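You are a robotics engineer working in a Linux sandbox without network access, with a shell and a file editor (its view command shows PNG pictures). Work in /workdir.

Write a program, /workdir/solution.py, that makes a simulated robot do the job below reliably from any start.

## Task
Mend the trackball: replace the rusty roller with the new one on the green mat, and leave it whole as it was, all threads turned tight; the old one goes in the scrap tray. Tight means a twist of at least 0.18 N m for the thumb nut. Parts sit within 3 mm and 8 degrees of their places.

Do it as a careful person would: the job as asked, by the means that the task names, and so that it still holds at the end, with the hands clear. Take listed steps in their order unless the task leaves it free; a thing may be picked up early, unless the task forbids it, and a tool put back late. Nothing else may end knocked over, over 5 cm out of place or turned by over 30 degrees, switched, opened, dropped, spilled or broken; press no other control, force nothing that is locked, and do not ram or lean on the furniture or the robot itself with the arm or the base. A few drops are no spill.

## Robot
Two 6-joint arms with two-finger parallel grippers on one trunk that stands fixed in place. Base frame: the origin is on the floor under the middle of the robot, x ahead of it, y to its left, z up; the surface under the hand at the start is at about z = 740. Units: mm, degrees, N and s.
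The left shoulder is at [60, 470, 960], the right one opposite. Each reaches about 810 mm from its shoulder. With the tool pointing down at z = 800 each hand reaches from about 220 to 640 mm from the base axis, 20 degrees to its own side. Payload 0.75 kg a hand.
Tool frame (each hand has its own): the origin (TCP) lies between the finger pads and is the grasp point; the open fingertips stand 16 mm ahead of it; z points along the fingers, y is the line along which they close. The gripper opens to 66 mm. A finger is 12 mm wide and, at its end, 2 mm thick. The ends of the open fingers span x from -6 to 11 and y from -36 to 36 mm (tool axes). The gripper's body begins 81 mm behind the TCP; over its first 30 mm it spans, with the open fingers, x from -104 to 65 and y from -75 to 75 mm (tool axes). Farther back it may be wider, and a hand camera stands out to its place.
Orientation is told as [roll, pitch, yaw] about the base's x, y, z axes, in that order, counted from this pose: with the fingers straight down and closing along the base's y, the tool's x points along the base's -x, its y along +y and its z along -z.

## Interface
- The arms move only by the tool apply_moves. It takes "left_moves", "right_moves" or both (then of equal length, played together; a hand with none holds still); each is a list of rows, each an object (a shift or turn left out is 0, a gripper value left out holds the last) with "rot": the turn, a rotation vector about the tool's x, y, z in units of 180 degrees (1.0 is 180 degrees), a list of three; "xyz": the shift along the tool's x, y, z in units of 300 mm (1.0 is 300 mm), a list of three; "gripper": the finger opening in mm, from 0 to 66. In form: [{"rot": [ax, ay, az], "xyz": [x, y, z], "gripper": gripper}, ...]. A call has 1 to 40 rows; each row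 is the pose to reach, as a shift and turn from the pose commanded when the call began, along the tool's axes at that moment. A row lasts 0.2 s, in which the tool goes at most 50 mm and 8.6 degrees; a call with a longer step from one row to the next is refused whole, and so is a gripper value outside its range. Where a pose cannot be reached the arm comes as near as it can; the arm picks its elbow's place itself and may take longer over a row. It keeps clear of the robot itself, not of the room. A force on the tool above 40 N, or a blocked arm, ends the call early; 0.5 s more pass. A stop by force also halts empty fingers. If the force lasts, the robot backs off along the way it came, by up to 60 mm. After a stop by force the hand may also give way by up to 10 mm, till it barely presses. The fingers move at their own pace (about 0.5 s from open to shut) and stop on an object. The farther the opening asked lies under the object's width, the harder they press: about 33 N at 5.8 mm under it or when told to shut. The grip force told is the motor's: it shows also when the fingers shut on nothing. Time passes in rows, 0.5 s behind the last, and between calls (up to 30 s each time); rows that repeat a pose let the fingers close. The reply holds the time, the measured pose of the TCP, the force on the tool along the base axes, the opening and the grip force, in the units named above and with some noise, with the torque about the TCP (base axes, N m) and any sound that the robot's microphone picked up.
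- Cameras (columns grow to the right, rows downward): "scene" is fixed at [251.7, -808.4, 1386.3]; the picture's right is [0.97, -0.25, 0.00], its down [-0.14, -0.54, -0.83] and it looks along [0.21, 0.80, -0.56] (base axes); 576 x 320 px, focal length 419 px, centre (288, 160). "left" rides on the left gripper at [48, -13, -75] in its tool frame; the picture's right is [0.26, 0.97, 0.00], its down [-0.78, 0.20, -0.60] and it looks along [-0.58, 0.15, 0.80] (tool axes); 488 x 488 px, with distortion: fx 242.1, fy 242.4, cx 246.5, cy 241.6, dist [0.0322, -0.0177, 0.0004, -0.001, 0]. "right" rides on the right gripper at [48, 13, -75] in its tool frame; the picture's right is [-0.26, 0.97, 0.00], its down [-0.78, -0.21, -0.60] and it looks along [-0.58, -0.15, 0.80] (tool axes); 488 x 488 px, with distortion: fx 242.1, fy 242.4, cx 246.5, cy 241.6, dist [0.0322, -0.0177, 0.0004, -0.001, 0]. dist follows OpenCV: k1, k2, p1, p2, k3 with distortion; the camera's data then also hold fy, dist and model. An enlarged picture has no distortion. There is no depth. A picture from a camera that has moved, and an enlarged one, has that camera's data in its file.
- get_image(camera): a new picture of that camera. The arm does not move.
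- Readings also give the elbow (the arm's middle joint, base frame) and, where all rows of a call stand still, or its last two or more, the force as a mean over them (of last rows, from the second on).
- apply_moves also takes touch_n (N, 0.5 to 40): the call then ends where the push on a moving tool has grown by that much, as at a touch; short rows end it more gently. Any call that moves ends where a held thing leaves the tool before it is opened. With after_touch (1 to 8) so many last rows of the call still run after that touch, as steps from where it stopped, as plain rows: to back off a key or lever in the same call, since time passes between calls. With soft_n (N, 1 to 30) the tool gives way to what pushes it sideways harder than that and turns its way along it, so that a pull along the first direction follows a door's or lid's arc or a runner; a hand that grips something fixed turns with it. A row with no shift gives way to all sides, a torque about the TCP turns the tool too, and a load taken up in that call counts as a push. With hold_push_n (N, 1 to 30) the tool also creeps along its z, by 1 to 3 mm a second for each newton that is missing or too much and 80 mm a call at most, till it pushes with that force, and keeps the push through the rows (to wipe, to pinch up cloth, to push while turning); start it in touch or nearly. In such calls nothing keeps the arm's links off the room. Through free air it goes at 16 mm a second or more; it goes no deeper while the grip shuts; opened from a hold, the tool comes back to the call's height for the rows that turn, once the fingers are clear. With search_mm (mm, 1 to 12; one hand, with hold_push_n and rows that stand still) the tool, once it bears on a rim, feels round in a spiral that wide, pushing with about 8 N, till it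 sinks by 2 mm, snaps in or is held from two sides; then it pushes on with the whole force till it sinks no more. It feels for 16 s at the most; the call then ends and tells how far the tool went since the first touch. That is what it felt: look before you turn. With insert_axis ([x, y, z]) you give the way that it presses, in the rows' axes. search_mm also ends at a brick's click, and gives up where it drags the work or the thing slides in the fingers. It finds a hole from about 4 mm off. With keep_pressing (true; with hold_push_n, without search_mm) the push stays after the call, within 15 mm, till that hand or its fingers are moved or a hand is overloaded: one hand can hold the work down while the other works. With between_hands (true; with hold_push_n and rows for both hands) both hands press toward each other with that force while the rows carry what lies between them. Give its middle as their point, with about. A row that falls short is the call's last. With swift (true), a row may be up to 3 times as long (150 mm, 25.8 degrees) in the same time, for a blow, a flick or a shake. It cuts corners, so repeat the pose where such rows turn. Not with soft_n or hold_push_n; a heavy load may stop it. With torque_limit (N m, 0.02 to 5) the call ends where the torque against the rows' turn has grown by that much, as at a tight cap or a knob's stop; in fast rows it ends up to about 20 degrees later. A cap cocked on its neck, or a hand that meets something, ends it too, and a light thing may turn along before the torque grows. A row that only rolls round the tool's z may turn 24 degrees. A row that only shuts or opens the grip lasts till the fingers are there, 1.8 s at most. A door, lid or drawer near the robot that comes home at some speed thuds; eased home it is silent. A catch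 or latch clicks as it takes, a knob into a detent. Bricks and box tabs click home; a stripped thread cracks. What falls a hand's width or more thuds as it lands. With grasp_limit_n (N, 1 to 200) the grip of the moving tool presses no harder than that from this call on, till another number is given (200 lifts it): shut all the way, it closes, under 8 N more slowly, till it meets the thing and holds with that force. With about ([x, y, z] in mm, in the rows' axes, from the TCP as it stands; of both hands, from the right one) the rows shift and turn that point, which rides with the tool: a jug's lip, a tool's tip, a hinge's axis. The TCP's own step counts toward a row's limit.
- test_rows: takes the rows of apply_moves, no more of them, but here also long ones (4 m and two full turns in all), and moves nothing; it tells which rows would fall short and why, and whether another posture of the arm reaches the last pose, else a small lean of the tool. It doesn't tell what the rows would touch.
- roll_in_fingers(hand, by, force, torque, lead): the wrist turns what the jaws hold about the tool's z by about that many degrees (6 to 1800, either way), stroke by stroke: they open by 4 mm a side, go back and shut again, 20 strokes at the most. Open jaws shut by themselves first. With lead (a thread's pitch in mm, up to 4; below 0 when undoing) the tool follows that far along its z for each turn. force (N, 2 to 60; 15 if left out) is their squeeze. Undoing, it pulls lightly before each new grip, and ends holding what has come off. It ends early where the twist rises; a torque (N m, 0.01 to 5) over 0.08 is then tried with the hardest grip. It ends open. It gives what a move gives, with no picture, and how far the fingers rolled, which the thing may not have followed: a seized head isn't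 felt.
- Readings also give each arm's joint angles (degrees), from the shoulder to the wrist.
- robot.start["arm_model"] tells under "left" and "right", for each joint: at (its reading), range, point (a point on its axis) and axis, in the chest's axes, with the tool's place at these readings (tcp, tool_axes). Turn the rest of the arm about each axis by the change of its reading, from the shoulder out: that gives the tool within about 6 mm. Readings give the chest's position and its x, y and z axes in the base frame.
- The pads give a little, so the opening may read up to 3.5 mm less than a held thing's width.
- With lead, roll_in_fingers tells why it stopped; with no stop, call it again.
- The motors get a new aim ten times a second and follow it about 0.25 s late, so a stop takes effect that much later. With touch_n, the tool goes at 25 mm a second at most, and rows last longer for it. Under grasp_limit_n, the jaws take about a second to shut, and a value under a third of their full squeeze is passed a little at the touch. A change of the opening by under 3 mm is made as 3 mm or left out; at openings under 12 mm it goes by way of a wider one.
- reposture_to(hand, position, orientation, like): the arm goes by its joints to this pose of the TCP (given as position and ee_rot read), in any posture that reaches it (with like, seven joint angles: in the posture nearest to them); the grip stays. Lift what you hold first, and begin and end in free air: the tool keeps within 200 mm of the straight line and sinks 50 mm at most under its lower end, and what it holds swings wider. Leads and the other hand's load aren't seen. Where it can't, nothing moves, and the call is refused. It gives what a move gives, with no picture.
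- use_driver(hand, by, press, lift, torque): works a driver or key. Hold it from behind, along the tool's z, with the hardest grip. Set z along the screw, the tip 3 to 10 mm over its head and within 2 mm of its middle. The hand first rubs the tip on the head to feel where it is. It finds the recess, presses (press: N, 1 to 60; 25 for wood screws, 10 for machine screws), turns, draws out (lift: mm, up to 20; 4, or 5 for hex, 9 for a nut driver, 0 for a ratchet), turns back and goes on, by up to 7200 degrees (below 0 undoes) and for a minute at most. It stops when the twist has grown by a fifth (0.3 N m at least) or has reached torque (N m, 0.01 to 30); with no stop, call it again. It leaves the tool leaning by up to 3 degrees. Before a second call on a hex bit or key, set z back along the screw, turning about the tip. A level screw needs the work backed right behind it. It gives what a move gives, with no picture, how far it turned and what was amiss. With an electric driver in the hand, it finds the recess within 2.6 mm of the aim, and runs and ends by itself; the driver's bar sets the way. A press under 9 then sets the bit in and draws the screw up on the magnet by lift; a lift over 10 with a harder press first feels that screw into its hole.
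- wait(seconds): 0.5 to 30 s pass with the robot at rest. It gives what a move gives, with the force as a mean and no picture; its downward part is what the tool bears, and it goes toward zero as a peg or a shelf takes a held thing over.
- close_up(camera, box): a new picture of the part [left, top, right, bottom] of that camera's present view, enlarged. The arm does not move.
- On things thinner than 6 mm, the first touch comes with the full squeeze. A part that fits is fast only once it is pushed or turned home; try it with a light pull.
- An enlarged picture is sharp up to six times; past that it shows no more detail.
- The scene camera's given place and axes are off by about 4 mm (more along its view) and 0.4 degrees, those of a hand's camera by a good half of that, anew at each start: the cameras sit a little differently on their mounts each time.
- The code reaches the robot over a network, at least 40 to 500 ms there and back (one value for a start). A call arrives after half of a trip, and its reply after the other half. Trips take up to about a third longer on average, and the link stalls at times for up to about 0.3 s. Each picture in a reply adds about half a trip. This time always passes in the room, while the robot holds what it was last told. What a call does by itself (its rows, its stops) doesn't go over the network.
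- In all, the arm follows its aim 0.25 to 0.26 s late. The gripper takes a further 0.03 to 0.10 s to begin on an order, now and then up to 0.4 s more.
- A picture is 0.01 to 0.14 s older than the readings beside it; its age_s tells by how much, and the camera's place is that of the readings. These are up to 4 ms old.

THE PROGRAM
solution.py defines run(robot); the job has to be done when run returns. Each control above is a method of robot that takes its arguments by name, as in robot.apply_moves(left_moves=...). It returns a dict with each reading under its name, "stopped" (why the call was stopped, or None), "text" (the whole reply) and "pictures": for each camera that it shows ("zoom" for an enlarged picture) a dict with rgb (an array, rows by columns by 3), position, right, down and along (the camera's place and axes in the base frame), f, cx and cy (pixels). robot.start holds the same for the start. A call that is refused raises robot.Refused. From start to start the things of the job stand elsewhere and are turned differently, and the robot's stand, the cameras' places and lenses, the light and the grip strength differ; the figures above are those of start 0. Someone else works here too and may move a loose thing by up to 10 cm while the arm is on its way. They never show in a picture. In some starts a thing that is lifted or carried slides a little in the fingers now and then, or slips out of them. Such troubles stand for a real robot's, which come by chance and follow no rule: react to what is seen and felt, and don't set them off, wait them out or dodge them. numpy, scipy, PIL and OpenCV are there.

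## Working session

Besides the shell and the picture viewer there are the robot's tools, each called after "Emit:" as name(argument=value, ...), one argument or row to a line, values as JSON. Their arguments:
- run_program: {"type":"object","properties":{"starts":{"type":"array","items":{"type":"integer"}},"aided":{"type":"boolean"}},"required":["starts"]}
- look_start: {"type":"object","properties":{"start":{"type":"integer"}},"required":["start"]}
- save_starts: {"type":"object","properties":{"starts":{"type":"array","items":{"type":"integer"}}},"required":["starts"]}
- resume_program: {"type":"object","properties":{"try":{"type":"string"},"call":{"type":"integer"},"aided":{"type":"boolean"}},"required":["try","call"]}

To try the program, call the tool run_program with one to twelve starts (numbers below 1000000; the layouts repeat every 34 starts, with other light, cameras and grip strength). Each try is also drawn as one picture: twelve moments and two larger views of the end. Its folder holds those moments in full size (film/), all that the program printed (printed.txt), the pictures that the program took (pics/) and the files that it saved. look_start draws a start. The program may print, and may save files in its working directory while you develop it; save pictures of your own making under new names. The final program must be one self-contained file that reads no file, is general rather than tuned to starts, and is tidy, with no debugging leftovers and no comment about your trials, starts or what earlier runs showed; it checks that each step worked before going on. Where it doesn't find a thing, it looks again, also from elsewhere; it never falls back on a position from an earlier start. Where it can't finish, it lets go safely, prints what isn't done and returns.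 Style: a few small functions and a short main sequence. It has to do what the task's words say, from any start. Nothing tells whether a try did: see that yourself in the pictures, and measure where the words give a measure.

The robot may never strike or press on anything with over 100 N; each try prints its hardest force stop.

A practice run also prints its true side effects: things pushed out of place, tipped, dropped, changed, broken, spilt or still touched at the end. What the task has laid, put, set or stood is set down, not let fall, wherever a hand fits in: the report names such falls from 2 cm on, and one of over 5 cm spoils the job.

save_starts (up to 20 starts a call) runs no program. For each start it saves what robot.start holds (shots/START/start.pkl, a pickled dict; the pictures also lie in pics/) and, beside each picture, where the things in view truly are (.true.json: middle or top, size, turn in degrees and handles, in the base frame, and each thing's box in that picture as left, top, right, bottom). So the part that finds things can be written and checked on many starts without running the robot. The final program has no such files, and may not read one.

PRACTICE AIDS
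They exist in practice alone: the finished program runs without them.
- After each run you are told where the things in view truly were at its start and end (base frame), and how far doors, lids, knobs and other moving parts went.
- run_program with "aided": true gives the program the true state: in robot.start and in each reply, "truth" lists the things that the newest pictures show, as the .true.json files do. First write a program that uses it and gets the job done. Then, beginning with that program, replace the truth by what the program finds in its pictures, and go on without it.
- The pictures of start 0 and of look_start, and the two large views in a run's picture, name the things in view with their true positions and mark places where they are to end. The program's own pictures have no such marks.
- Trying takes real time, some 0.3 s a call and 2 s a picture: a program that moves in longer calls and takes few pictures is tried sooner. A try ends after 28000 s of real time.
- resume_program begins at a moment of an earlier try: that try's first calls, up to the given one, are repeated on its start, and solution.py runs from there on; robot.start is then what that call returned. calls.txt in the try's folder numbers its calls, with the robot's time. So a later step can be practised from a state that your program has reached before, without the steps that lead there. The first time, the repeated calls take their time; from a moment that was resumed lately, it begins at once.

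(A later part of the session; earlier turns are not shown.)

Emit:
run_program(
  starts=[106,135,143,146,128,103,110,118,123,129,132,131],
  aided=false,
)

```text
start 106: the program ran to its end; ended at 2150 s after 1295 calls; force stops 0; side effects: none; picture: runs/041_start106/film.png
truly, at the start (base frame, mm): roller middle [288.0, -50.0, 753.0], turned 122.0 degrees; yellow ball middle [445.0, 30.0, 786.0], turned -90.0 degrees; trackball cover middle [445.0, 30.0, 799.0], turned -90.0 degrees; thumb nut middle [397.0, 78.0, 804.0], turned -90.0 degrees; thumb nut middle [493.0, -18.0, 804.0], turned -90.0 degrees; scrap tray top [459.0, -149.0, 751.0], turned 120.0 degrees; trackball case middle [445.0, 30.0, 777.0], turned -90.0 degrees; green mat middle [415.0, 30.0, 751.0], turned -90.0 degrees; scrap tray middle [459.0, -149.0, 758.0], turned 120.0 degrees; pink arcade button middle [505.0, 410.0, 756.0], turned 90.0 degrees; gamepad leaflet middle [719.0, 140.0, 873.0], turned -90.0 degrees; teal arcade button middle [577.0, 410.0, 756.0], turned 90.0 degrees; yellow cloth middle [403.0, -397.0, 759.0], its own corners [[445.0, -499.0, 741.0], [428.0, -391.0, 741.0], [294.0, -309.0, 742.0], [481.0, -393.0, 742.0]], 25% lying open; orange arcade button middle [505.0, 478.0, 756.0], turned 90.0 degrees; yellow arcade button middle [649.0, 410.0, 756.0], turned 90.0 degrees
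truly, at the end (base frame, mm): yellow ball middle [455.0, 22.0, 786.0], turned -110.0 degrees; trackball cover middle [455.0, 23.0, 799.0], turned -93.0 degrees; thumb nut middle [410.0, 73.0, 804.0], turned 51.0 degrees; thumb nut middle [500.0, -29.0, 804.0], turned 52.0 degrees; rusty roller middle [453.0, -150.0, 758.0], turned 28.0 degrees; scrap tray top [459.0, -150.0, 751.0], turned 120.0 degrees; yellow cloth middle [403.0, -397.0, 759.0], its own corners [[445.0, -499.0, 741.0], [428.0, -391.0, 741.0], [294.0, -309.0, 742.0], [481.0, -393.0, 742.0]], 25% lying open; pocket spray middle [305.0, -607.0, 783.0], turned -90.0 degrees; dusting brush middle [305.0, -670.0, 777.0], turned -90.0 degrees; scrap tray middle [459.0, -150.0, 758.0], turned 120.0 degrees; yellow arcade button middle [649.0, 410.0, 756.0], turned 90.0 degrees; blue spray cap middle [305.0, -733.0, 753.0], turned 90.0 degrees; trackball leaflet middle [719.0, -295.0, 873.0], turned -90.0 degrees
A thumb nut is tight at 0.35 N m.
A thumb nut is tight at 0.26 N m.

start 135: the program ran to its end; ended at 1668 s after 1020 calls; force stops 0; side effects: none; picture: runs/041_start135/film.png
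truly, at the start (base frame, mm): roller middle [342.0, 148.0, 753.0], turned 46.0 degrees; yellow ball middle [495.0, 180.0, 786.0], turned -90.0 degrees; trackball cover middle [495.0, 180.0, 799.0], turned -90.0 degrees; thumb nut middle [447.0, 228.0, 804.0], turned -90.0 degrees; thumb nut middle [543.0, 132.0, 804.0], turned -90.0 degrees; scrap tray top [485.0, 24.0, 751.0], turned 69.0 degrees; scrap tray middle [485.0, 24.0, 758.0], turned 69.0 degrees; yellow cloth middle [453.0, -247.0, 759.0], its own corners [[495.0, -349.0, 741.0], [478.0, -241.0, 741.0], [344.0, -159.0, 742.0], [531.0, -243.0, 742.0]], 25% lying open; trackball case middle [495.0, 180.0, 777.0], turned -90.0 degrees; green mat middle [465.0, 180.0, 751.0], turned -90.0 degrees; pink arcade button middle [555.0, 560.0, 756.0], turned 90.0 degrees; teal arcade button middle [627.0, 560.0, 756.0], turned 90.0 degrees
truly, at the end (base frame, mm): roller middle [485.0, 197.0, 769.0], turned -149.0 degrees; yellow ball middle [499.0, 175.0, 786.0], turned -102.0 degrees; trackball cover middle [499.0, 175.0, 799.0], turned -89.0 degrees; thumb nut middle [450.0, 222.0, 804.0], turned 40.0 degrees; thumb nut middle [547.0, 128.0, 804.0], turned 35.0 degrees; rusty roller middle [486.0, 23.0, 758.0], turned -62.0 degrees; scrap tray top [486.0, 24.0, 751.0], turned 69.0 degrees; pocket spray middle [355.0, -457.0, 783.0], turned -90.0 degrees; dusting brush middle [355.0, -520.0, 777.0], turned -90.0 degrees; yellow cloth middle [453.0, -247.0, 759.0], its own corners [[495.0, -349.0, 741.0], [478.0, -241.0, 741.0], [344.0, -159.0, 742.0], [531.0, -243.0, 742.0]], 25% lying open; blue spray cap middle [355.0, -583.0, 753.0], turned 90.0 degrees; swab tube middle [355.0, -646.0, 780.0],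 turned -90.0 degrees; pink arcade button middle [555.0, 560.0, 756.0], turned 90.0 degrees; green mat middle [466.0, 180.0, 751.0], turned -90.0 degrees; trackball case middle [499.0, 175.0, 777.0], turned -89.0 degrees; black tray middle [520.0, -575.0, 754.0], turned -90.0 degrees
A thumb nut is tight at 0.34 N m.
A thumb nut is tight at 0.28 N m.

start 143: the program ran to its end; ended at 1975 s after 1136 calls; force stops 0; side effects: none; picture: runs/041_start143/film.png
truly, at the start (base frame, mm): roller middle [378.0, 25.0, 753.0], turned -99.0 degrees; yellow ball middle [495.0, 80.0, 786.0], turned -90.0 degrees; trackball cover middle [495.0, 80.0, 799.0], turned -90.0 degrees; thumb nut middle [447.0, 128.0, 804.0], turned -90.0 degrees; thumb nut middle [543.0, 32.0, 804.0], turned -90.0 degrees; scrap tray top [462.0, -70.0, 751.0], turned -87.0 degrees; pink arcade button middle [555.0, 460.0, 756.0], turned 90.0 degrees; trackball case middle [495.0, 80.0, 777.0], turned -90.0 degrees; teal arcade button middle [627.0, 460.0, 756.0], turned 90.0 degrees; green mat middle [465.0, 80.0, 751.0], turned -90.0 degrees; orange arcade button middle [555.0, 528.0, 756.0], turned 90.0 degrees; scrap tray middle [462.0, -70.0, 758.0], turned -87.0 degrees; gamepad leaflet middle [769.0, 190.0, 873.0], turned -90.0 degrees; yellow arcade button middle [699.0, 460.0, 756.0], turned 90.0 degrees; yellow cloth middle [453.0, -347.0, 759.0], its own corners [[495.0, -449.0, 741.0], [478.0, -341.0, 741.0], [344.0, -259.0, 742.0], [531.0, -343.0, 742.0]], 25% lying open
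truly, at the end (base frame, mm): roller middle [522.0, 73.0, 769.0], turned -95.0 degrees; yellow ball middle [495.0, 75.0, 786.0], turned -109.0 degrees; trackball cover middle [495.0, 76.0, 799.0], turned -95.0 degrees; thumb nut middle [452.0, 128.0, 804.0], turned 61.0 degrees; thumb nut middle [539.0, 23.0, 804.0], turned -31.0 degrees; rusty roller middle [462.0, -70.0, 758.0], turned -111.0 degrees; scrap tray top [462.0, -70.0, 751.0], turned -87.0 degrees; pocket spray middle [355.0, -557.0, 783.0], turned -90.0 degrees; yellow cloth middle [453.0, -347.0, 759.0], its own corners [[495.0, -449.0, 741.0], [478.0, -341.0, 741.0], [344.0, -259.0, 742.0], [531.0, -343.0, 742.0]], 25% lying open; dusting brush middle [355.0, -620.0, 777.0], turned -90.0 degrees; blue spray cap middle [355.0, -683.0, 753.0], turned 90.0 degrees; teal arcade button middle [627.0, 460.0, 756.0], turned 90.0 degrees; swab tube middle [355.0, -746.0, 780.0], turned -90.0 degrees; green mat middle [465.0, 80.0, 751.0], turned -90.0 degrees; scrap tray middle [462.0, -70.0, 758.0], turned -87.0 degrees; trackball case middle [495.0, 75.0, 777.0], turned -95.0 degrees
A thumb nut is tight at 0.42 N m.
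A thumb nut is tight at 0.27 N m.

start 146: the program ran to its end; ended at 1786 s after 1094 calls; force stops 0; side effects: none; picture: runs/041_start146/film.png
truly, at the start (base frame, mm): roller middle [415.0, 187.0, 753.0], turned 68.0 degrees; yellow ball middle [495.0, 80.0, 786.0], turned -90.0 degrees; trackball cover middle [495.0, 80.0, 799.0], turned -90.0 degrees; thumb nut middle [447.0, 128.0, 804.0], turned -90.0 degrees; thumb nut middle [543.0, 32.0, 804.0], turned -90.0 degrees; scrap tray top [358.0, 11.0, 751.0], turned 89.0 degrees; scrap tray middle [358.0, 11.0, 758.0], turned 89.0 degrees; trackball case middle [495.0, 80.0, 777.0], turned -90.0 degrees; green mat middle [465.0, 80.0, 751.0], turned -90.0 degrees; pink arcade button middle [555.0, 460.0, 756.0], turned 90.0 degrees; yellow cloth middle [453.0, -347.0, 759.0], its own corners [[495.0, -449.0, 741.0], [478.0, -341.0, 741.0], [344.0, -259.0, 742.0], [531.0, -343.0, 742.0]], 25% lying open
truly, at the end (base frame, mm): roller middle [521.0, 80.0, 769.0], turned -93.0 degrees; yellow ball middle [494.0, 81.0, 786.0], turned -109.0 degrees; trackball cover middle [494.0, 82.0, 799.0], turned -93.0 degrees; thumb nut middle [448.0, 131.0, 804.0], turned 70.0 degrees; thumb nut middle [540.0, 31.0, 804.0], turned 21.0 degrees; pocket spray middle [355.0, -557.0, 783.0], turned -90.0 degrees; yellow cloth middle [453.0, -347.0, 759.0], its own corners [[495.0, -449.0, 741.0], [478.0, -341.0, 741.0], [344.0, -259.0, 742.0], [531.0, -343.0, 742.0]], 25% lying open; dusting brush middle [355.0, -620.0, 777.0], turned -90.0 degrees; pink arcade button middle [555.0, 460.0, 756.0], turned 90.0 degrees; orange arcade button middle [555.0, 528.0, 756.0], turned 90.0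 degrees; blue spray cap middle [355.0, -683.0, 753.0], turned 90.0 degrees; teal arcade button middle [627.0, 460.0, 756.0], turned 90.0 degrees; white arcade button middle [627.0, 528.0, 756.0], turned 90.0 degrees; swab tube middle [355.0, -746.0, 780.0], turned -90.0 degrees; trackball case middle [494.0, 81.0, 777.0], turned -93.0 degrees; green mat middle [465.0, 80.0, 751.0], turned -90.0 degrees
A thumb nut is tight at 0.34 N m.
A thumb nut is tight at 0.28 N m.

start 128: the program ran to its end; ended at 2035 s after 1310 calls; force stops 0; side effects: none; picture: runs/041_start128/film.png
truly, at the start (base frame, mm): roller middle [303.0, -135.0, 747.0], turned -137.0 degrees; yellow ball middle [495.0, 80.0, 786.0], turned -90.0 degrees; trackball cover middle [495.0, 80.0, 799.0], turned -90.0 degrees; thumb nut middle [447.0, 128.0, 804.0], turned -90.0 degrees; thumb nut middle [543.0, 32.0, 804.0], turned -90.0 degrees; scrap tray top [478.0, -122.0, 751.0], turned -174.0 degrees; scrap tray middle [478.0, -122.0, 758.0], turned -174.0 degrees; green mat middle [465.0, 80.0, 751.0], turned -90.0 degrees; trackball case middle [495.0, 80.0, 777.0], turned -90.0 degrees; yellow cloth middle [453.0, -347.0, 759.0], its own corners [[495.0, -449.0, 741.0], [478.0, -341.0, 741.0], [344.0, -259.0, 742.0], [531.0, -343.0, 742.0]], 25% lying open; trackball leaflet middle [769.0, -245.0, 873.0], turned -90.0 degrees
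truly, at the end (base frame, mm): roller middle [524.0, 75.0, 769.0], turned -93.0 degrees; yellow ball middle [498.0, 77.0, 786.0], turned -91.0 degrees; trackball cover middle [497.0, 77.0, 799.0], turned -93.0 degrees; thumb nut middle [452.0, 127.0, 804.0], turned 69.0 degrees; thumb nut middle [543.0, 26.0, 804.0], turned 78.0 degrees; rusty roller middle [473.0, -122.0, 758.0], turned -146.0 degrees; scrap tray top [478.0, -122.0, 751.0], turned -174.0 degrees; yellow cloth middle [453.0, -347.0, 759.0], its own corners [[495.0, -449.0, 741.0], [478.0, -341.0, 741.0], [344.0, -259.0, 742.0], [531.0, -343.0, 742.0]], 25% lying open; pocket spray middle [355.0, -557.0, 783.0], turned -90.0 degrees; dusting brush middle [355.0, -620.0, 777.0], turned -90.0 degrees; pink arcade button middle [555.0, 460.0, 756.0], turned 90.0 degrees; orange arcade button middle [555.0, 528.0, 756.0], turned 90.0 degrees; teal arcade button middle [627.0, 460.0, 756.0], turned 90.0 degrees; blue spray cap middle [355.0, -683.0, 753.0], turned 90.0 degrees; white arcade button middle [627.0, 528.0, 756.0], turned 90.0 degrees; scrap tray middle [478.0, -122.0, 758.0], turned -174.0 degrees
A thumb nut is tight at 0.37 N m.
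A thumb nut is tight at 0.29 N m.

start 103: the program ran to its end; ended at 1604 s after 1001 calls; force stops 0; side effects: none; picture: runs/041_start103/film.png
truly, at the start (base frame, mm): roller middle [287.0, -133.0, 753.0], turned 69.0 degrees; yellow ball middle [395.0, -20.0, 786.0], turned -90.0 degrees; trackball cover middle [395.0, -20.0, 799.0], turned -90.0 degrees; thumb nut middle [347.0, 28.0, 804.0], turned -90.0 degrees; thumb nut middle [443.0, -68.0, 804.0], turned -90.0 degrees; scrap tray top [414.0, -200.0, 751.0], turned -80.0 degrees; scrap tray middle [414.0, -200.0, 758.0], turned -80.0 degrees; trackball case middle [395.0, -20.0, 777.0], turned -90.0 degrees; green mat middle [365.0, -20.0, 751.0], turned -90.0 degrees; yellow cloth middle [353.0, -447.0, 759.0], its own corners [[395.0, -549.0, 741.0], [379.0, -441.0, 741.0], [244.0, -359.0, 742.0], [431.0, -443.0, 742.0]], 25% lying open; trackball leaflet middle [669.0, -345.0, 873.0], turned -90.0 degrees; pink arcade button middle [455.0, 360.0, 756.0], turned 90.0 degrees
truly, at the end (base frame, mm): yellow ball middle [397.0, -24.0, 786.0], turned -90.0 degrees; trackball cover middle [397.0, -25.0, 799.0], turned -91.0 degrees; thumb nut middle [350.0, 24.0, 804.0], turned 41.0 degrees; thumb nut middle [445.0, -73.0, 804.0], turned 37.0 degrees; rusty roller middle [417.0, -203.0, 758.0], turned 46.0 degrees; scrap tray top [414.0, -200.0, 751.0], turned -80.0 degrees; yellow cloth middle [353.0, -447.0, 759.0], its own corners [[395.0, -549.0, 741.0], [379.0, -441.0, 741.0], [244.0, -359.0, 742.0], [431.0, -443.0, 742.0]], 25% lying open; orange arcade button middle [455.0, 428.0, 756.0], turned 90.0 degrees; pink arcade button middle [455.0, 360.0,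 756.0], turned 90.0 degrees; white arcade button middle [527.0, 428.0, 756.0], turned 90.0 degrees; scrap tray middle [414.0, -200.0, 758.0], turned -80.0 degrees; pocket spray middle [255.0, -657.0, 783.0], turned -90.0 degrees; trackball leaflet middle [669.0, -345.0, 873.0], turned -90.0 degrees; arcade stick case middle [540.0, 620.0, 784.0], turned -90.0 degrees
A thumb nut is tight at 0.36 N m.
A thumb nut is tight at 0.39 N m.

start 110: the program ran to its end; ended at 1754 s after 1090 calls; force stops 0; side effects: none; picture: runs/041_start110/film.png
truly, at the start (base frame, mm): roller middle [367.0, -76.0, 753.0], turned -85.0 degrees; yellow ball middle [495.0, 180.0, 786.0], turned -90.0 degrees; trackball cover middle [495.0, 180.0, 799.0], turned -90.0 degrees; thumb nut middle [447.0, 228.0, 804.0], turned -90.0 degrees; thumb nut middle [543.0, 132.0, 804.0], turned -90.0 degrees; scrap tray top [341.0, 204.0, 751.0], turned -9.0 degrees; scrap tray middle [341.0, 204.0, 758.0], turned -9.0 degrees; trackball case middle [495.0, 180.0, 777.0], turned -90.0 degrees; green mat middle [465.0, 180.0, 751.0], turned -90.0 degrees; yellow cloth middle [453.0, -247.0, 759.0], its own corners [[495.0, -349.0, 741.0], [478.0, -241.0, 741.0], [344.0, -159.0, 742.0], [531.0, -243.0, 742.0]], 25% lying open; pink arcade button middle [555.0, 560.0, 756.0], turned 90.0 degrees
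truly, at the end (base frame, mm): yellow ball middle [495.0, 179.0, 786.0], turned -87.0 degrees; trackball cover middle [496.0, 179.0, 799.0], turned -91.0 degrees; thumb nut middle [449.0, 228.0, 804.0], turned 74.0 degrees; thumb nut middle [542.0, 130.0, 804.0], turned 20.0 degrees; rusty roller middle [341.0, 202.0, 758.0], turned -40.0 degrees; scrap tray top [342.0, 204.0, 751.0], turned -9.0 degrees; pocket spray middle [355.0, -457.0, 783.0], turned -90.0 degrees; dusting brush middle [355.0, -520.0, 777.0], turned -90.0 degrees; yellow cloth middle [453.0, -247.0, 759.0], its own corners [[495.0, -349.0, 741.0], [478.0, -241.0, 741.0], [344.0, -159.0, 742.0], [531.0, -243.0, 742.0]], 25% lying open; blue spray cap middle [355.0, -583.0, 753.0], turned 90.0 degrees; scrap tray middle [342.0, 204.0, 758.0], turned -9.0 degrees; swab tube middle [355.0, -646.0, 780.0], turned -90.0 degrees; pink arcade button middle [555.0, 560.0, 756.0], turned 90.0 degrees; trackball case middle [495.0, 179.0, 777.0], turned -91.0 degrees; green mat middle [466.0, 180.0, 751.0], turned -90.0 degrees; black tray middle [520.0, -575.0, 754.0], turned -90.0 degrees
A thumb nut is tight at 0.36 N m.
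A thumb nut is tight at 0.37 N m.

start 118: the program ran to its end; ended at 1773 s after 1063 calls; force stops 0; side effects: none; picture: runs/041_start118/film.png
truly, at the start (base frame, mm): roller middle [323.0, 95.0, 753.0], turned -81.0 degrees; yellow ball middle [445.0, 130.0, 786.0], turned -90.0 degrees; trackball cover middle [445.0, 130.0, 799.0], turned -90.0 degrees; thumb nut middle [397.0, 178.0, 804.0], turned -90.0 degrees; thumb nut middle [493.0, 82.0, 804.0], turned -90.0 degrees; scrap tray top [400.0, -84.0, 751.0], turned -119.0 degrees; scrap tray middle [400.0, -84.0, 758.0], turned -119.0 degrees; trackball case middle [445.0, 130.0, 777.0], turned -90.0 degrees; green mat middle [415.0, 130.0, 751.0], turned -90.0 degrees; yellow cloth middle [403.0, -297.0, 759.0], its own corners [[445.0, -399.0, 741.0], [429.0, -291.0, 741.0], [294.0, -209.0, 742.0], [481.0, -293.0, 742.0]], 25% lying open; gamepad leaflet middle [719.0, 240.0, 873.0], turned -90.0 degrees; pink arcade button middle [505.0, 510.0, 756.0], turned 90.0 degrees; teal arcade button middle [577.0, 510.0, 756.0], turned 90.0 degrees; orange arcade button middle [505.0, 578.0, 756.0], turned 90.0 degrees; trackball leaflet middle [719.0, -195.0, 873.0], turned -90.0 degrees; yellow arcade button middle [649.0, 510.0, 756.0], turned 90.0 degrees
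truly, at the end (base frame, mm): yellow ball middle [446.0, 127.0, 786.0], turned -92.0 degrees; trackball cover middle [446.0, 126.0, 799.0], turned -93.0 degrees; thumb nut middle [491.0, 76.0, 804.0], turned 52.0 degrees; rusty roller middle [409.0, -85.0, 758.0], turned -129.0 degrees; scrap tray top [400.0, -84.0, 751.0], turned -119.0 degrees; pocket spray middle [305.0, -507.0, 783.0], turned -90.0 degrees; yellow cloth middle [403.0, -297.0, 759.0], its own corners [[445.0, -399.0, 741.0], [429.0, -291.0, 741.0], [294.0, -209.0, 742.0], [481.0, -293.0, 742.0]], 25% lying open; dusting brush middle [305.0, -570.0, 777.0], turned -90.0 degrees; pink arcade button middle [505.0, 510.0, 756.0], turned 90.0 degrees; orange arcade button middle [505.0, 578.0, 756.0], turned 90.0 degrees; blue spray cap middle [305.0, -633.0, 753.0], turned 90.0 degrees; teal arcade button middle [577.0, 510.0, 756.0], turned 90.0 degrees; swab tube middle [305.0, -696.0, 780.0], turned -90.0 degrees; trackball case middle [446.0, 127.0, 777.0], turned -93.0 degrees; white arcade button middle [577.0, 578.0, 756.0], turned 90.0 degrees; green mat middle [415.0, 130.0, 751.0], turned -90.0 degrees
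A thumb nut is tight at 0.41 N m.
A thumb nut is tight at 0.35 N m.

start 123: the program ran to its end; ended at 1695 s after 1096 calls; force stops 0; side effects: none; picture: runs/041_start123/film.png
truly, at the start (base frame, mm): roller middle [302.0, -13.0, 753.0], turned -112.0 degrees; yellow ball middle [445.0, 80.0, 786.0], turned -90.0 degrees; trackball cover middle [445.0, 80.0, 799.0], turned -90.0 degrees; thumb nut middle [397.0, 128.0, 804.0], turned -90.0 degrees; thumb nut middle [493.0, 32.0, 804.0], turned -90.0 degrees; scrap tray top [437.0, -137.0, 751.0], turned 128.0 degrees; scrap tray middle [437.0, -137.0, 758.0], turned 128.0 degrees; yellow cloth middle [403.0, -347.0, 759.0], its own corners [[445.0, -449.0, 741.0], [428.0, -341.0, 741.0], [294.0, -259.0, 742.0], [481.0, -343.0, 742.0]], 25% lying open; trackball case middle [445.0, 80.0, 777.0], turned -90.0 degrees; green mat middle [415.0, 80.0, 751.0], turned -90.0 degrees; trackball leaflet middle [719.0, -245.0, 873.0], turned -90.0 degrees
truly, at the end (base frame, mm): yellow ball middle [444.0, 78.0, 786.0], turned -138.0 degrees; trackball cover middle [445.0, 79.0, 799.0], turned -94.0 degrees; thumb nut middle [400.0, 129.0, 804.0], turned 53.0 degrees; thumb nut middle [489.0, 27.0, 804.0], turned -22.0 degrees; rusty roller middle [434.0, -136.0, 758.0], turned -138.0 degrees; scrap tray top [437.0, -137.0, 751.0], turned 128.0 degrees; yellow cloth middle [403.0, -347.0, 759.0], its own corners [[445.0, -449.0, 741.0], [428.0, -341.0, 741.0], [294.0, -259.0, 742.0], [481.0, -343.0, 742.0]], 25% lying open; pocket spray middle [305.0, -557.0, 783.0], turned -90.0 degrees; dusting brush middle [305.0, -620.0, 777.0], turned -90.0 degrees; orange arcade button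 middle [505.0, 528.0, 756.0], turned 90.0 degrees; white arcade button middle [577.0, 528.0, 756.0], turned 90.0 degrees; blue spray cap middle [305.0, -683.0, 753.0], turned 90.0 degrees; scrap tray middle [437.0, -137.0, 758.0], turned 128.0 degrees; yellow arcade button middle [649.0, 460.0, 756.0], turned 90.0 degrees; swab tube middle [305.0, -746.0, 780.0], turned -90.0 degrees; trackball case middle [444.0, 78.0, 777.0], turned -94.0 degrees
A thumb nut is tight at 0.27 N m.
A thumb nut is tight at 0.33 N m.

start 129: the program ran to its end; ended at 2505 s after 1088 calls; force stops 0; side effects: none; picture: runs/041_start129/film.png
truly, at the start (base frame, mm): roller middle [313.0, 51.0, 753.0], turned 27.0 degrees; yellow ball middle [445.0, 80.0, 786.0], turned -90.0 degrees; trackball cover middle [445.0, 80.0, 799.0], turned -90.0 degrees; thumb nut middle [397.0, 128.0, 804.0], turned -90.0 degrees; thumb nut middle [493.0, 32.0, 804.0], turned -90.0 degrees; scrap tray top [493.0, -73.0, 751.0], turned -13.0 degrees; scrap tray middle [493.0, -73.0, 758.0], turned -13.0 degrees; trackball case middle [445.0, 80.0, 777.0], turned -90.0 degrees; green mat middle [415.0, 80.0, 751.0], turned -90.0 degrees; yellow cloth middle [403.0, -347.0, 759.0], its own corners [[445.0, -449.0, 741.0], [429.0, -341.0, 741.0], [294.0, -259.0, 742.0], [481.0, -343.0, 742.0]], 25% lying open; pink arcade button middle [505.0, 460.0, 756.0], turned 90.0 degrees; gamepad leaflet middle [719.0, 190.0, 873.0], turned -90.0 degrees; teal arcade button middle [577.0, 460.0, 756.0], turned 90.0 degrees; orange arcade button middle [505.0, 528.0, 756.0], turned 90.0 degrees
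truly, at the end (base frame, mm): yellow ball middle [446.0, 81.0, 786.0], turned -72.0 degrees; trackball cover middle [446.0, 81.0, 799.0], turned -90.0 degrees; thumb nut middle [397.0, 128.0, 804.0], turned 57.0 degrees; thumb nut middle [420.0, -20.0, 754.0], turned -142.0 degrees; rusty roller middle [492.0, -69.0, 758.0], turned -14.0 degrees; scrap tray top [493.0, -73.0, 751.0], turned -13.0 degrees; yellow cloth middle [403.0, -347.0, 759.0], its own corners [[445.0, -449.0, 741.0], [429.0, -341.0, 741.0], [294.0, -259.0, 742.0], [481.0, -343.0, 742.0]], 25% lying open; pocket spray middle [305.0, -557.0, 783.0], turned -90.0 degrees; pink arcade button middle [505.0, 460.0, 756.0], turned 90.0 degrees; dusting brush middle [305.0, -620.0, 777.0], turned -90.0 degrees; orange arcade button middle [505.0, 528.0, 756.0], turned 90.0 degrees; white arcade button middle [577.0, 528.0, 756.0], turned 90.0 degrees; blue spray cap middle [305.0, -683.0, 753.0], turned 90.0 degrees; yellow arcade button middle [649.0, 460.0, 756.0], turned 90.0 degrees; swab tube middle [305.0, -746.0, 780.0], turned -90.0 degrees; blue arcade button middle [649.0, 528.0, 756.0], turned 90.0 degrees
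A thumb nut is tight at 0.45 N m.
The trackball is not mended: the thumb nut is not as it was.

start 132: the program ran to its end; ended at 1983 s after 1094 calls; force stops 0; side effects: none; picture: runs/041_start132/film.png
truly, at the start (base frame, mm): roller middle [444.0, 226.0, 753.0], turned -175.0 degrees; yellow ball middle [495.0, 130.0, 786.0], turned -90.0 degrees; trackball cover middle [495.0, 130.0, 799.0], turned -90.0 degrees; thumb nut middle [447.0, 178.0, 804.0], turned -90.0 degrees; thumb nut middle [543.0, 82.0, 804.0], turned -90.0 degrees; scrap tray top [327.0, 136.0, 751.0], turned -89.0 degrees; scrap tray middle [326.0, 136.0, 758.0], turned -89.0 degrees; green mat middle [465.0, 130.0, 751.0], turned -90.0 degrees; trackball case middle [495.0, 130.0, 777.0], turned -90.0 degrees; yellow cloth middle [453.0, -297.0, 759.0], its own corners [[495.0, -399.0, 741.0], [478.0, -291.0, 741.0], [344.0, -209.0, 742.0], [531.0, -293.0, 742.0]], 25% lying open; pink arcade button middle [555.0, 510.0, 756.0], turned 90.0 degrees; teal arcade button middle [627.0, 510.0, 756.0], turned 90.0 degrees; orange arcade button middle [555.0, 578.0, 756.0], turned 90.0 degrees; gamepad leaflet middle [769.0, 240.0, 873.0], turned -90.0 degrees; white arcade button middle [627.0, 578.0, 756.0], turned 90.0 degrees; yellow arcade button middle [699.0, 510.0, 756.0], turned 90.0 degrees
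truly, at the end (base frame, mm): yellow ball middle [497.0, 127.0, 786.0], turned -77.0 degrees; trackball cover middle [497.0, 127.0, 799.0], turned -94.0 degrees; thumb nut middle [452.0, 178.0, 804.0], turned 53.0 degrees; thumb nut middle [541.0, 76.0, 804.0], turned -42.0 degrees; rusty roller middle [302.0, 102.0, 753.0], turned -40.0 degrees; scrap tray top [324.0, 136.0, 750.0], turned -90.0 degrees; pocket spray middle [355.0, -507.0, 783.0], turned -90.0 degrees; yellow cloth middle [453.0, -297.0, 759.0], its own corners [[495.0, -399.0, 741.0], [478.0, -291.0, 741.0], [344.0, -209.0, 742.0], [531.0, -293.0, 742.0]], 25% lying open; dusting brush middle [355.0, -570.0, 777.0], turned -90.0 degrees; pink arcade button middle [555.0, 510.0, 756.0], turned 90.0 degrees; blue spray cap middle [355.0, -633.0, 753.0], turned 90.0 degrees; scrap tray middle [323.0, 136.0, 757.0], turned -90.0 degrees; orange arcade button middle [555.0, 578.0, 756.0], turned 90.0 degrees; swab tube middle [355.0, -696.0, 780.0], turned -90.0 degrees; teal arcade button middle [627.0, 510.0, 756.0], turned 90.0 degrees; green mat middle [465.0, 130.0, 751.0], turned -90.0 degrees
A thumb nut is tight at 0.39 N m.
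A thumb nut is tight at 0.30 N m.

start 131: the program ran to its end; ended at 1604 s after 965 calls; force stops 0; side effects: none; picture: runs/041_start131/film.png
truly, at the start (base frame, mm): roller middle [594.0, 135.0, 747.0], turned -126.0 degrees; yellow ball middle [445.0, 180.0, 786.0], turned -90.0 degrees; trackball cover middle [445.0, 180.0, 799.0], turned -90.0 degrees; thumb nut middle [397.0, 228.0, 804.0], turned -90.0 degrees; thumb nut middle [493.0, 132.0, 804.0], turned -90.0 degrees; scrap tray top [472.0, 20.0, 751.0], turned 41.0 degrees; scrap tray middle [472.0, 20.0, 758.0], turned 41.0 degrees; yellow cloth middle [403.0, -247.0, 759.0], its own corners [[445.0, -349.0, 741.0], [428.0, -241.0, 741.0], [294.0, -159.0, 742.0], [481.0, -243.0, 742.0]], 25% lying open; trackball case middle [445.0, 180.0, 777.0], turned -90.0 degrees; green mat middle [415.0, 180.0, 751.0], turned -90.0 degrees; trackball leaflet middle [719.0, -145.0, 873.0], turned -90.0 degrees; gamepad leaflet middle [719.0, 290.0, 873.0], turned -90.0 degrees; pink arcade button middle [505.0, 560.0, 756.0], turned 90.0 degrees
truly, at the end (base frame, mm): roller middle [435.0, 203.0, 769.0], turned 30.0 degrees; yellow ball middle [448.0, 180.0, 786.0], turned -29.0 degrees; trackball cover middle [448.0, 180.0, 799.0], turned -90.0 degrees; thumb nut middle [400.0, 228.0, 804.0], turned 83.0 degrees; thumb nut middle [495.0, 131.0, 804.0], turned 73.0 degrees; rusty roller middle [472.0, 20.0, 758.0], turned -84.0 degrees; scrap tray top [472.0, 20.0, 751.0], turned 41.0 degrees; pocket spray middle [305.0, -457.0, 783.0], turned -90.0 degrees; dusting brush middle [305.0, -520.0, 777.0], turned -90.0 degrees; yellow cloth middle [403.0, -247.0,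 759.0], its own corners [[445.0, -349.0, 741.0], [428.0, -241.0, 741.0], [294.0, -159.0, 742.0], [481.0, -243.0, 742.0]], 25% lying open; blue spray cap middle [305.0, -583.0, 753.0], turned 90.0 degrees; swab tube middle [305.0, -646.0, 780.0], turned -90.0 degrees; pink arcade button middle [505.0, 560.0, 756.0], turned 90.0 degrees; trackball case middle [448.0, 180.0, 777.0], turned -90.0 degrees; green mat middle [415.0, 180.0, 751.0], turned -90.0 degrees; black tray middle [470.0, -575.0, 754.0], turned -90.0 degrees
A thumb nut is tight at 0.28 N m.
A thumb nut is tight at 0.31 N m.
```

```bash
cd /workdir; ls; ls runs | tail -15; cmp solution.py final_v5.py && echo same; ls runs/041_start132 runs/041_start132/film; cat runs/041_start129/printed.txt
```

```text
dev
final_v5.py
pics
runs
shots
solution.py
src
src_v1
src_v2
src_v3
src_v4
src_v5
start0
view
040_start93
040_start94
040_start96
041_start103
041_start106
041_start110
041_start118
041_start123
041_start128
041_start129
041_start131
041_start132
041_start135
041_start143
041_start146
same
runs/041_start132:
calls.txt
film
film.png
pics
printed.txt
solution.py

runs/041_start132/film:
00_0s.png
01_51s.png
02_125s.png
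03_250s.png
04_364s.png
05_499s.png
06_689s.png
07_943s.png
08_1227s.png
09_1515s.png
10_1769s.png
11_1983s.png
A thumb nut is tight at 0.45 N m.
The trackball is not mended: the thumb nut is not as it was.
```

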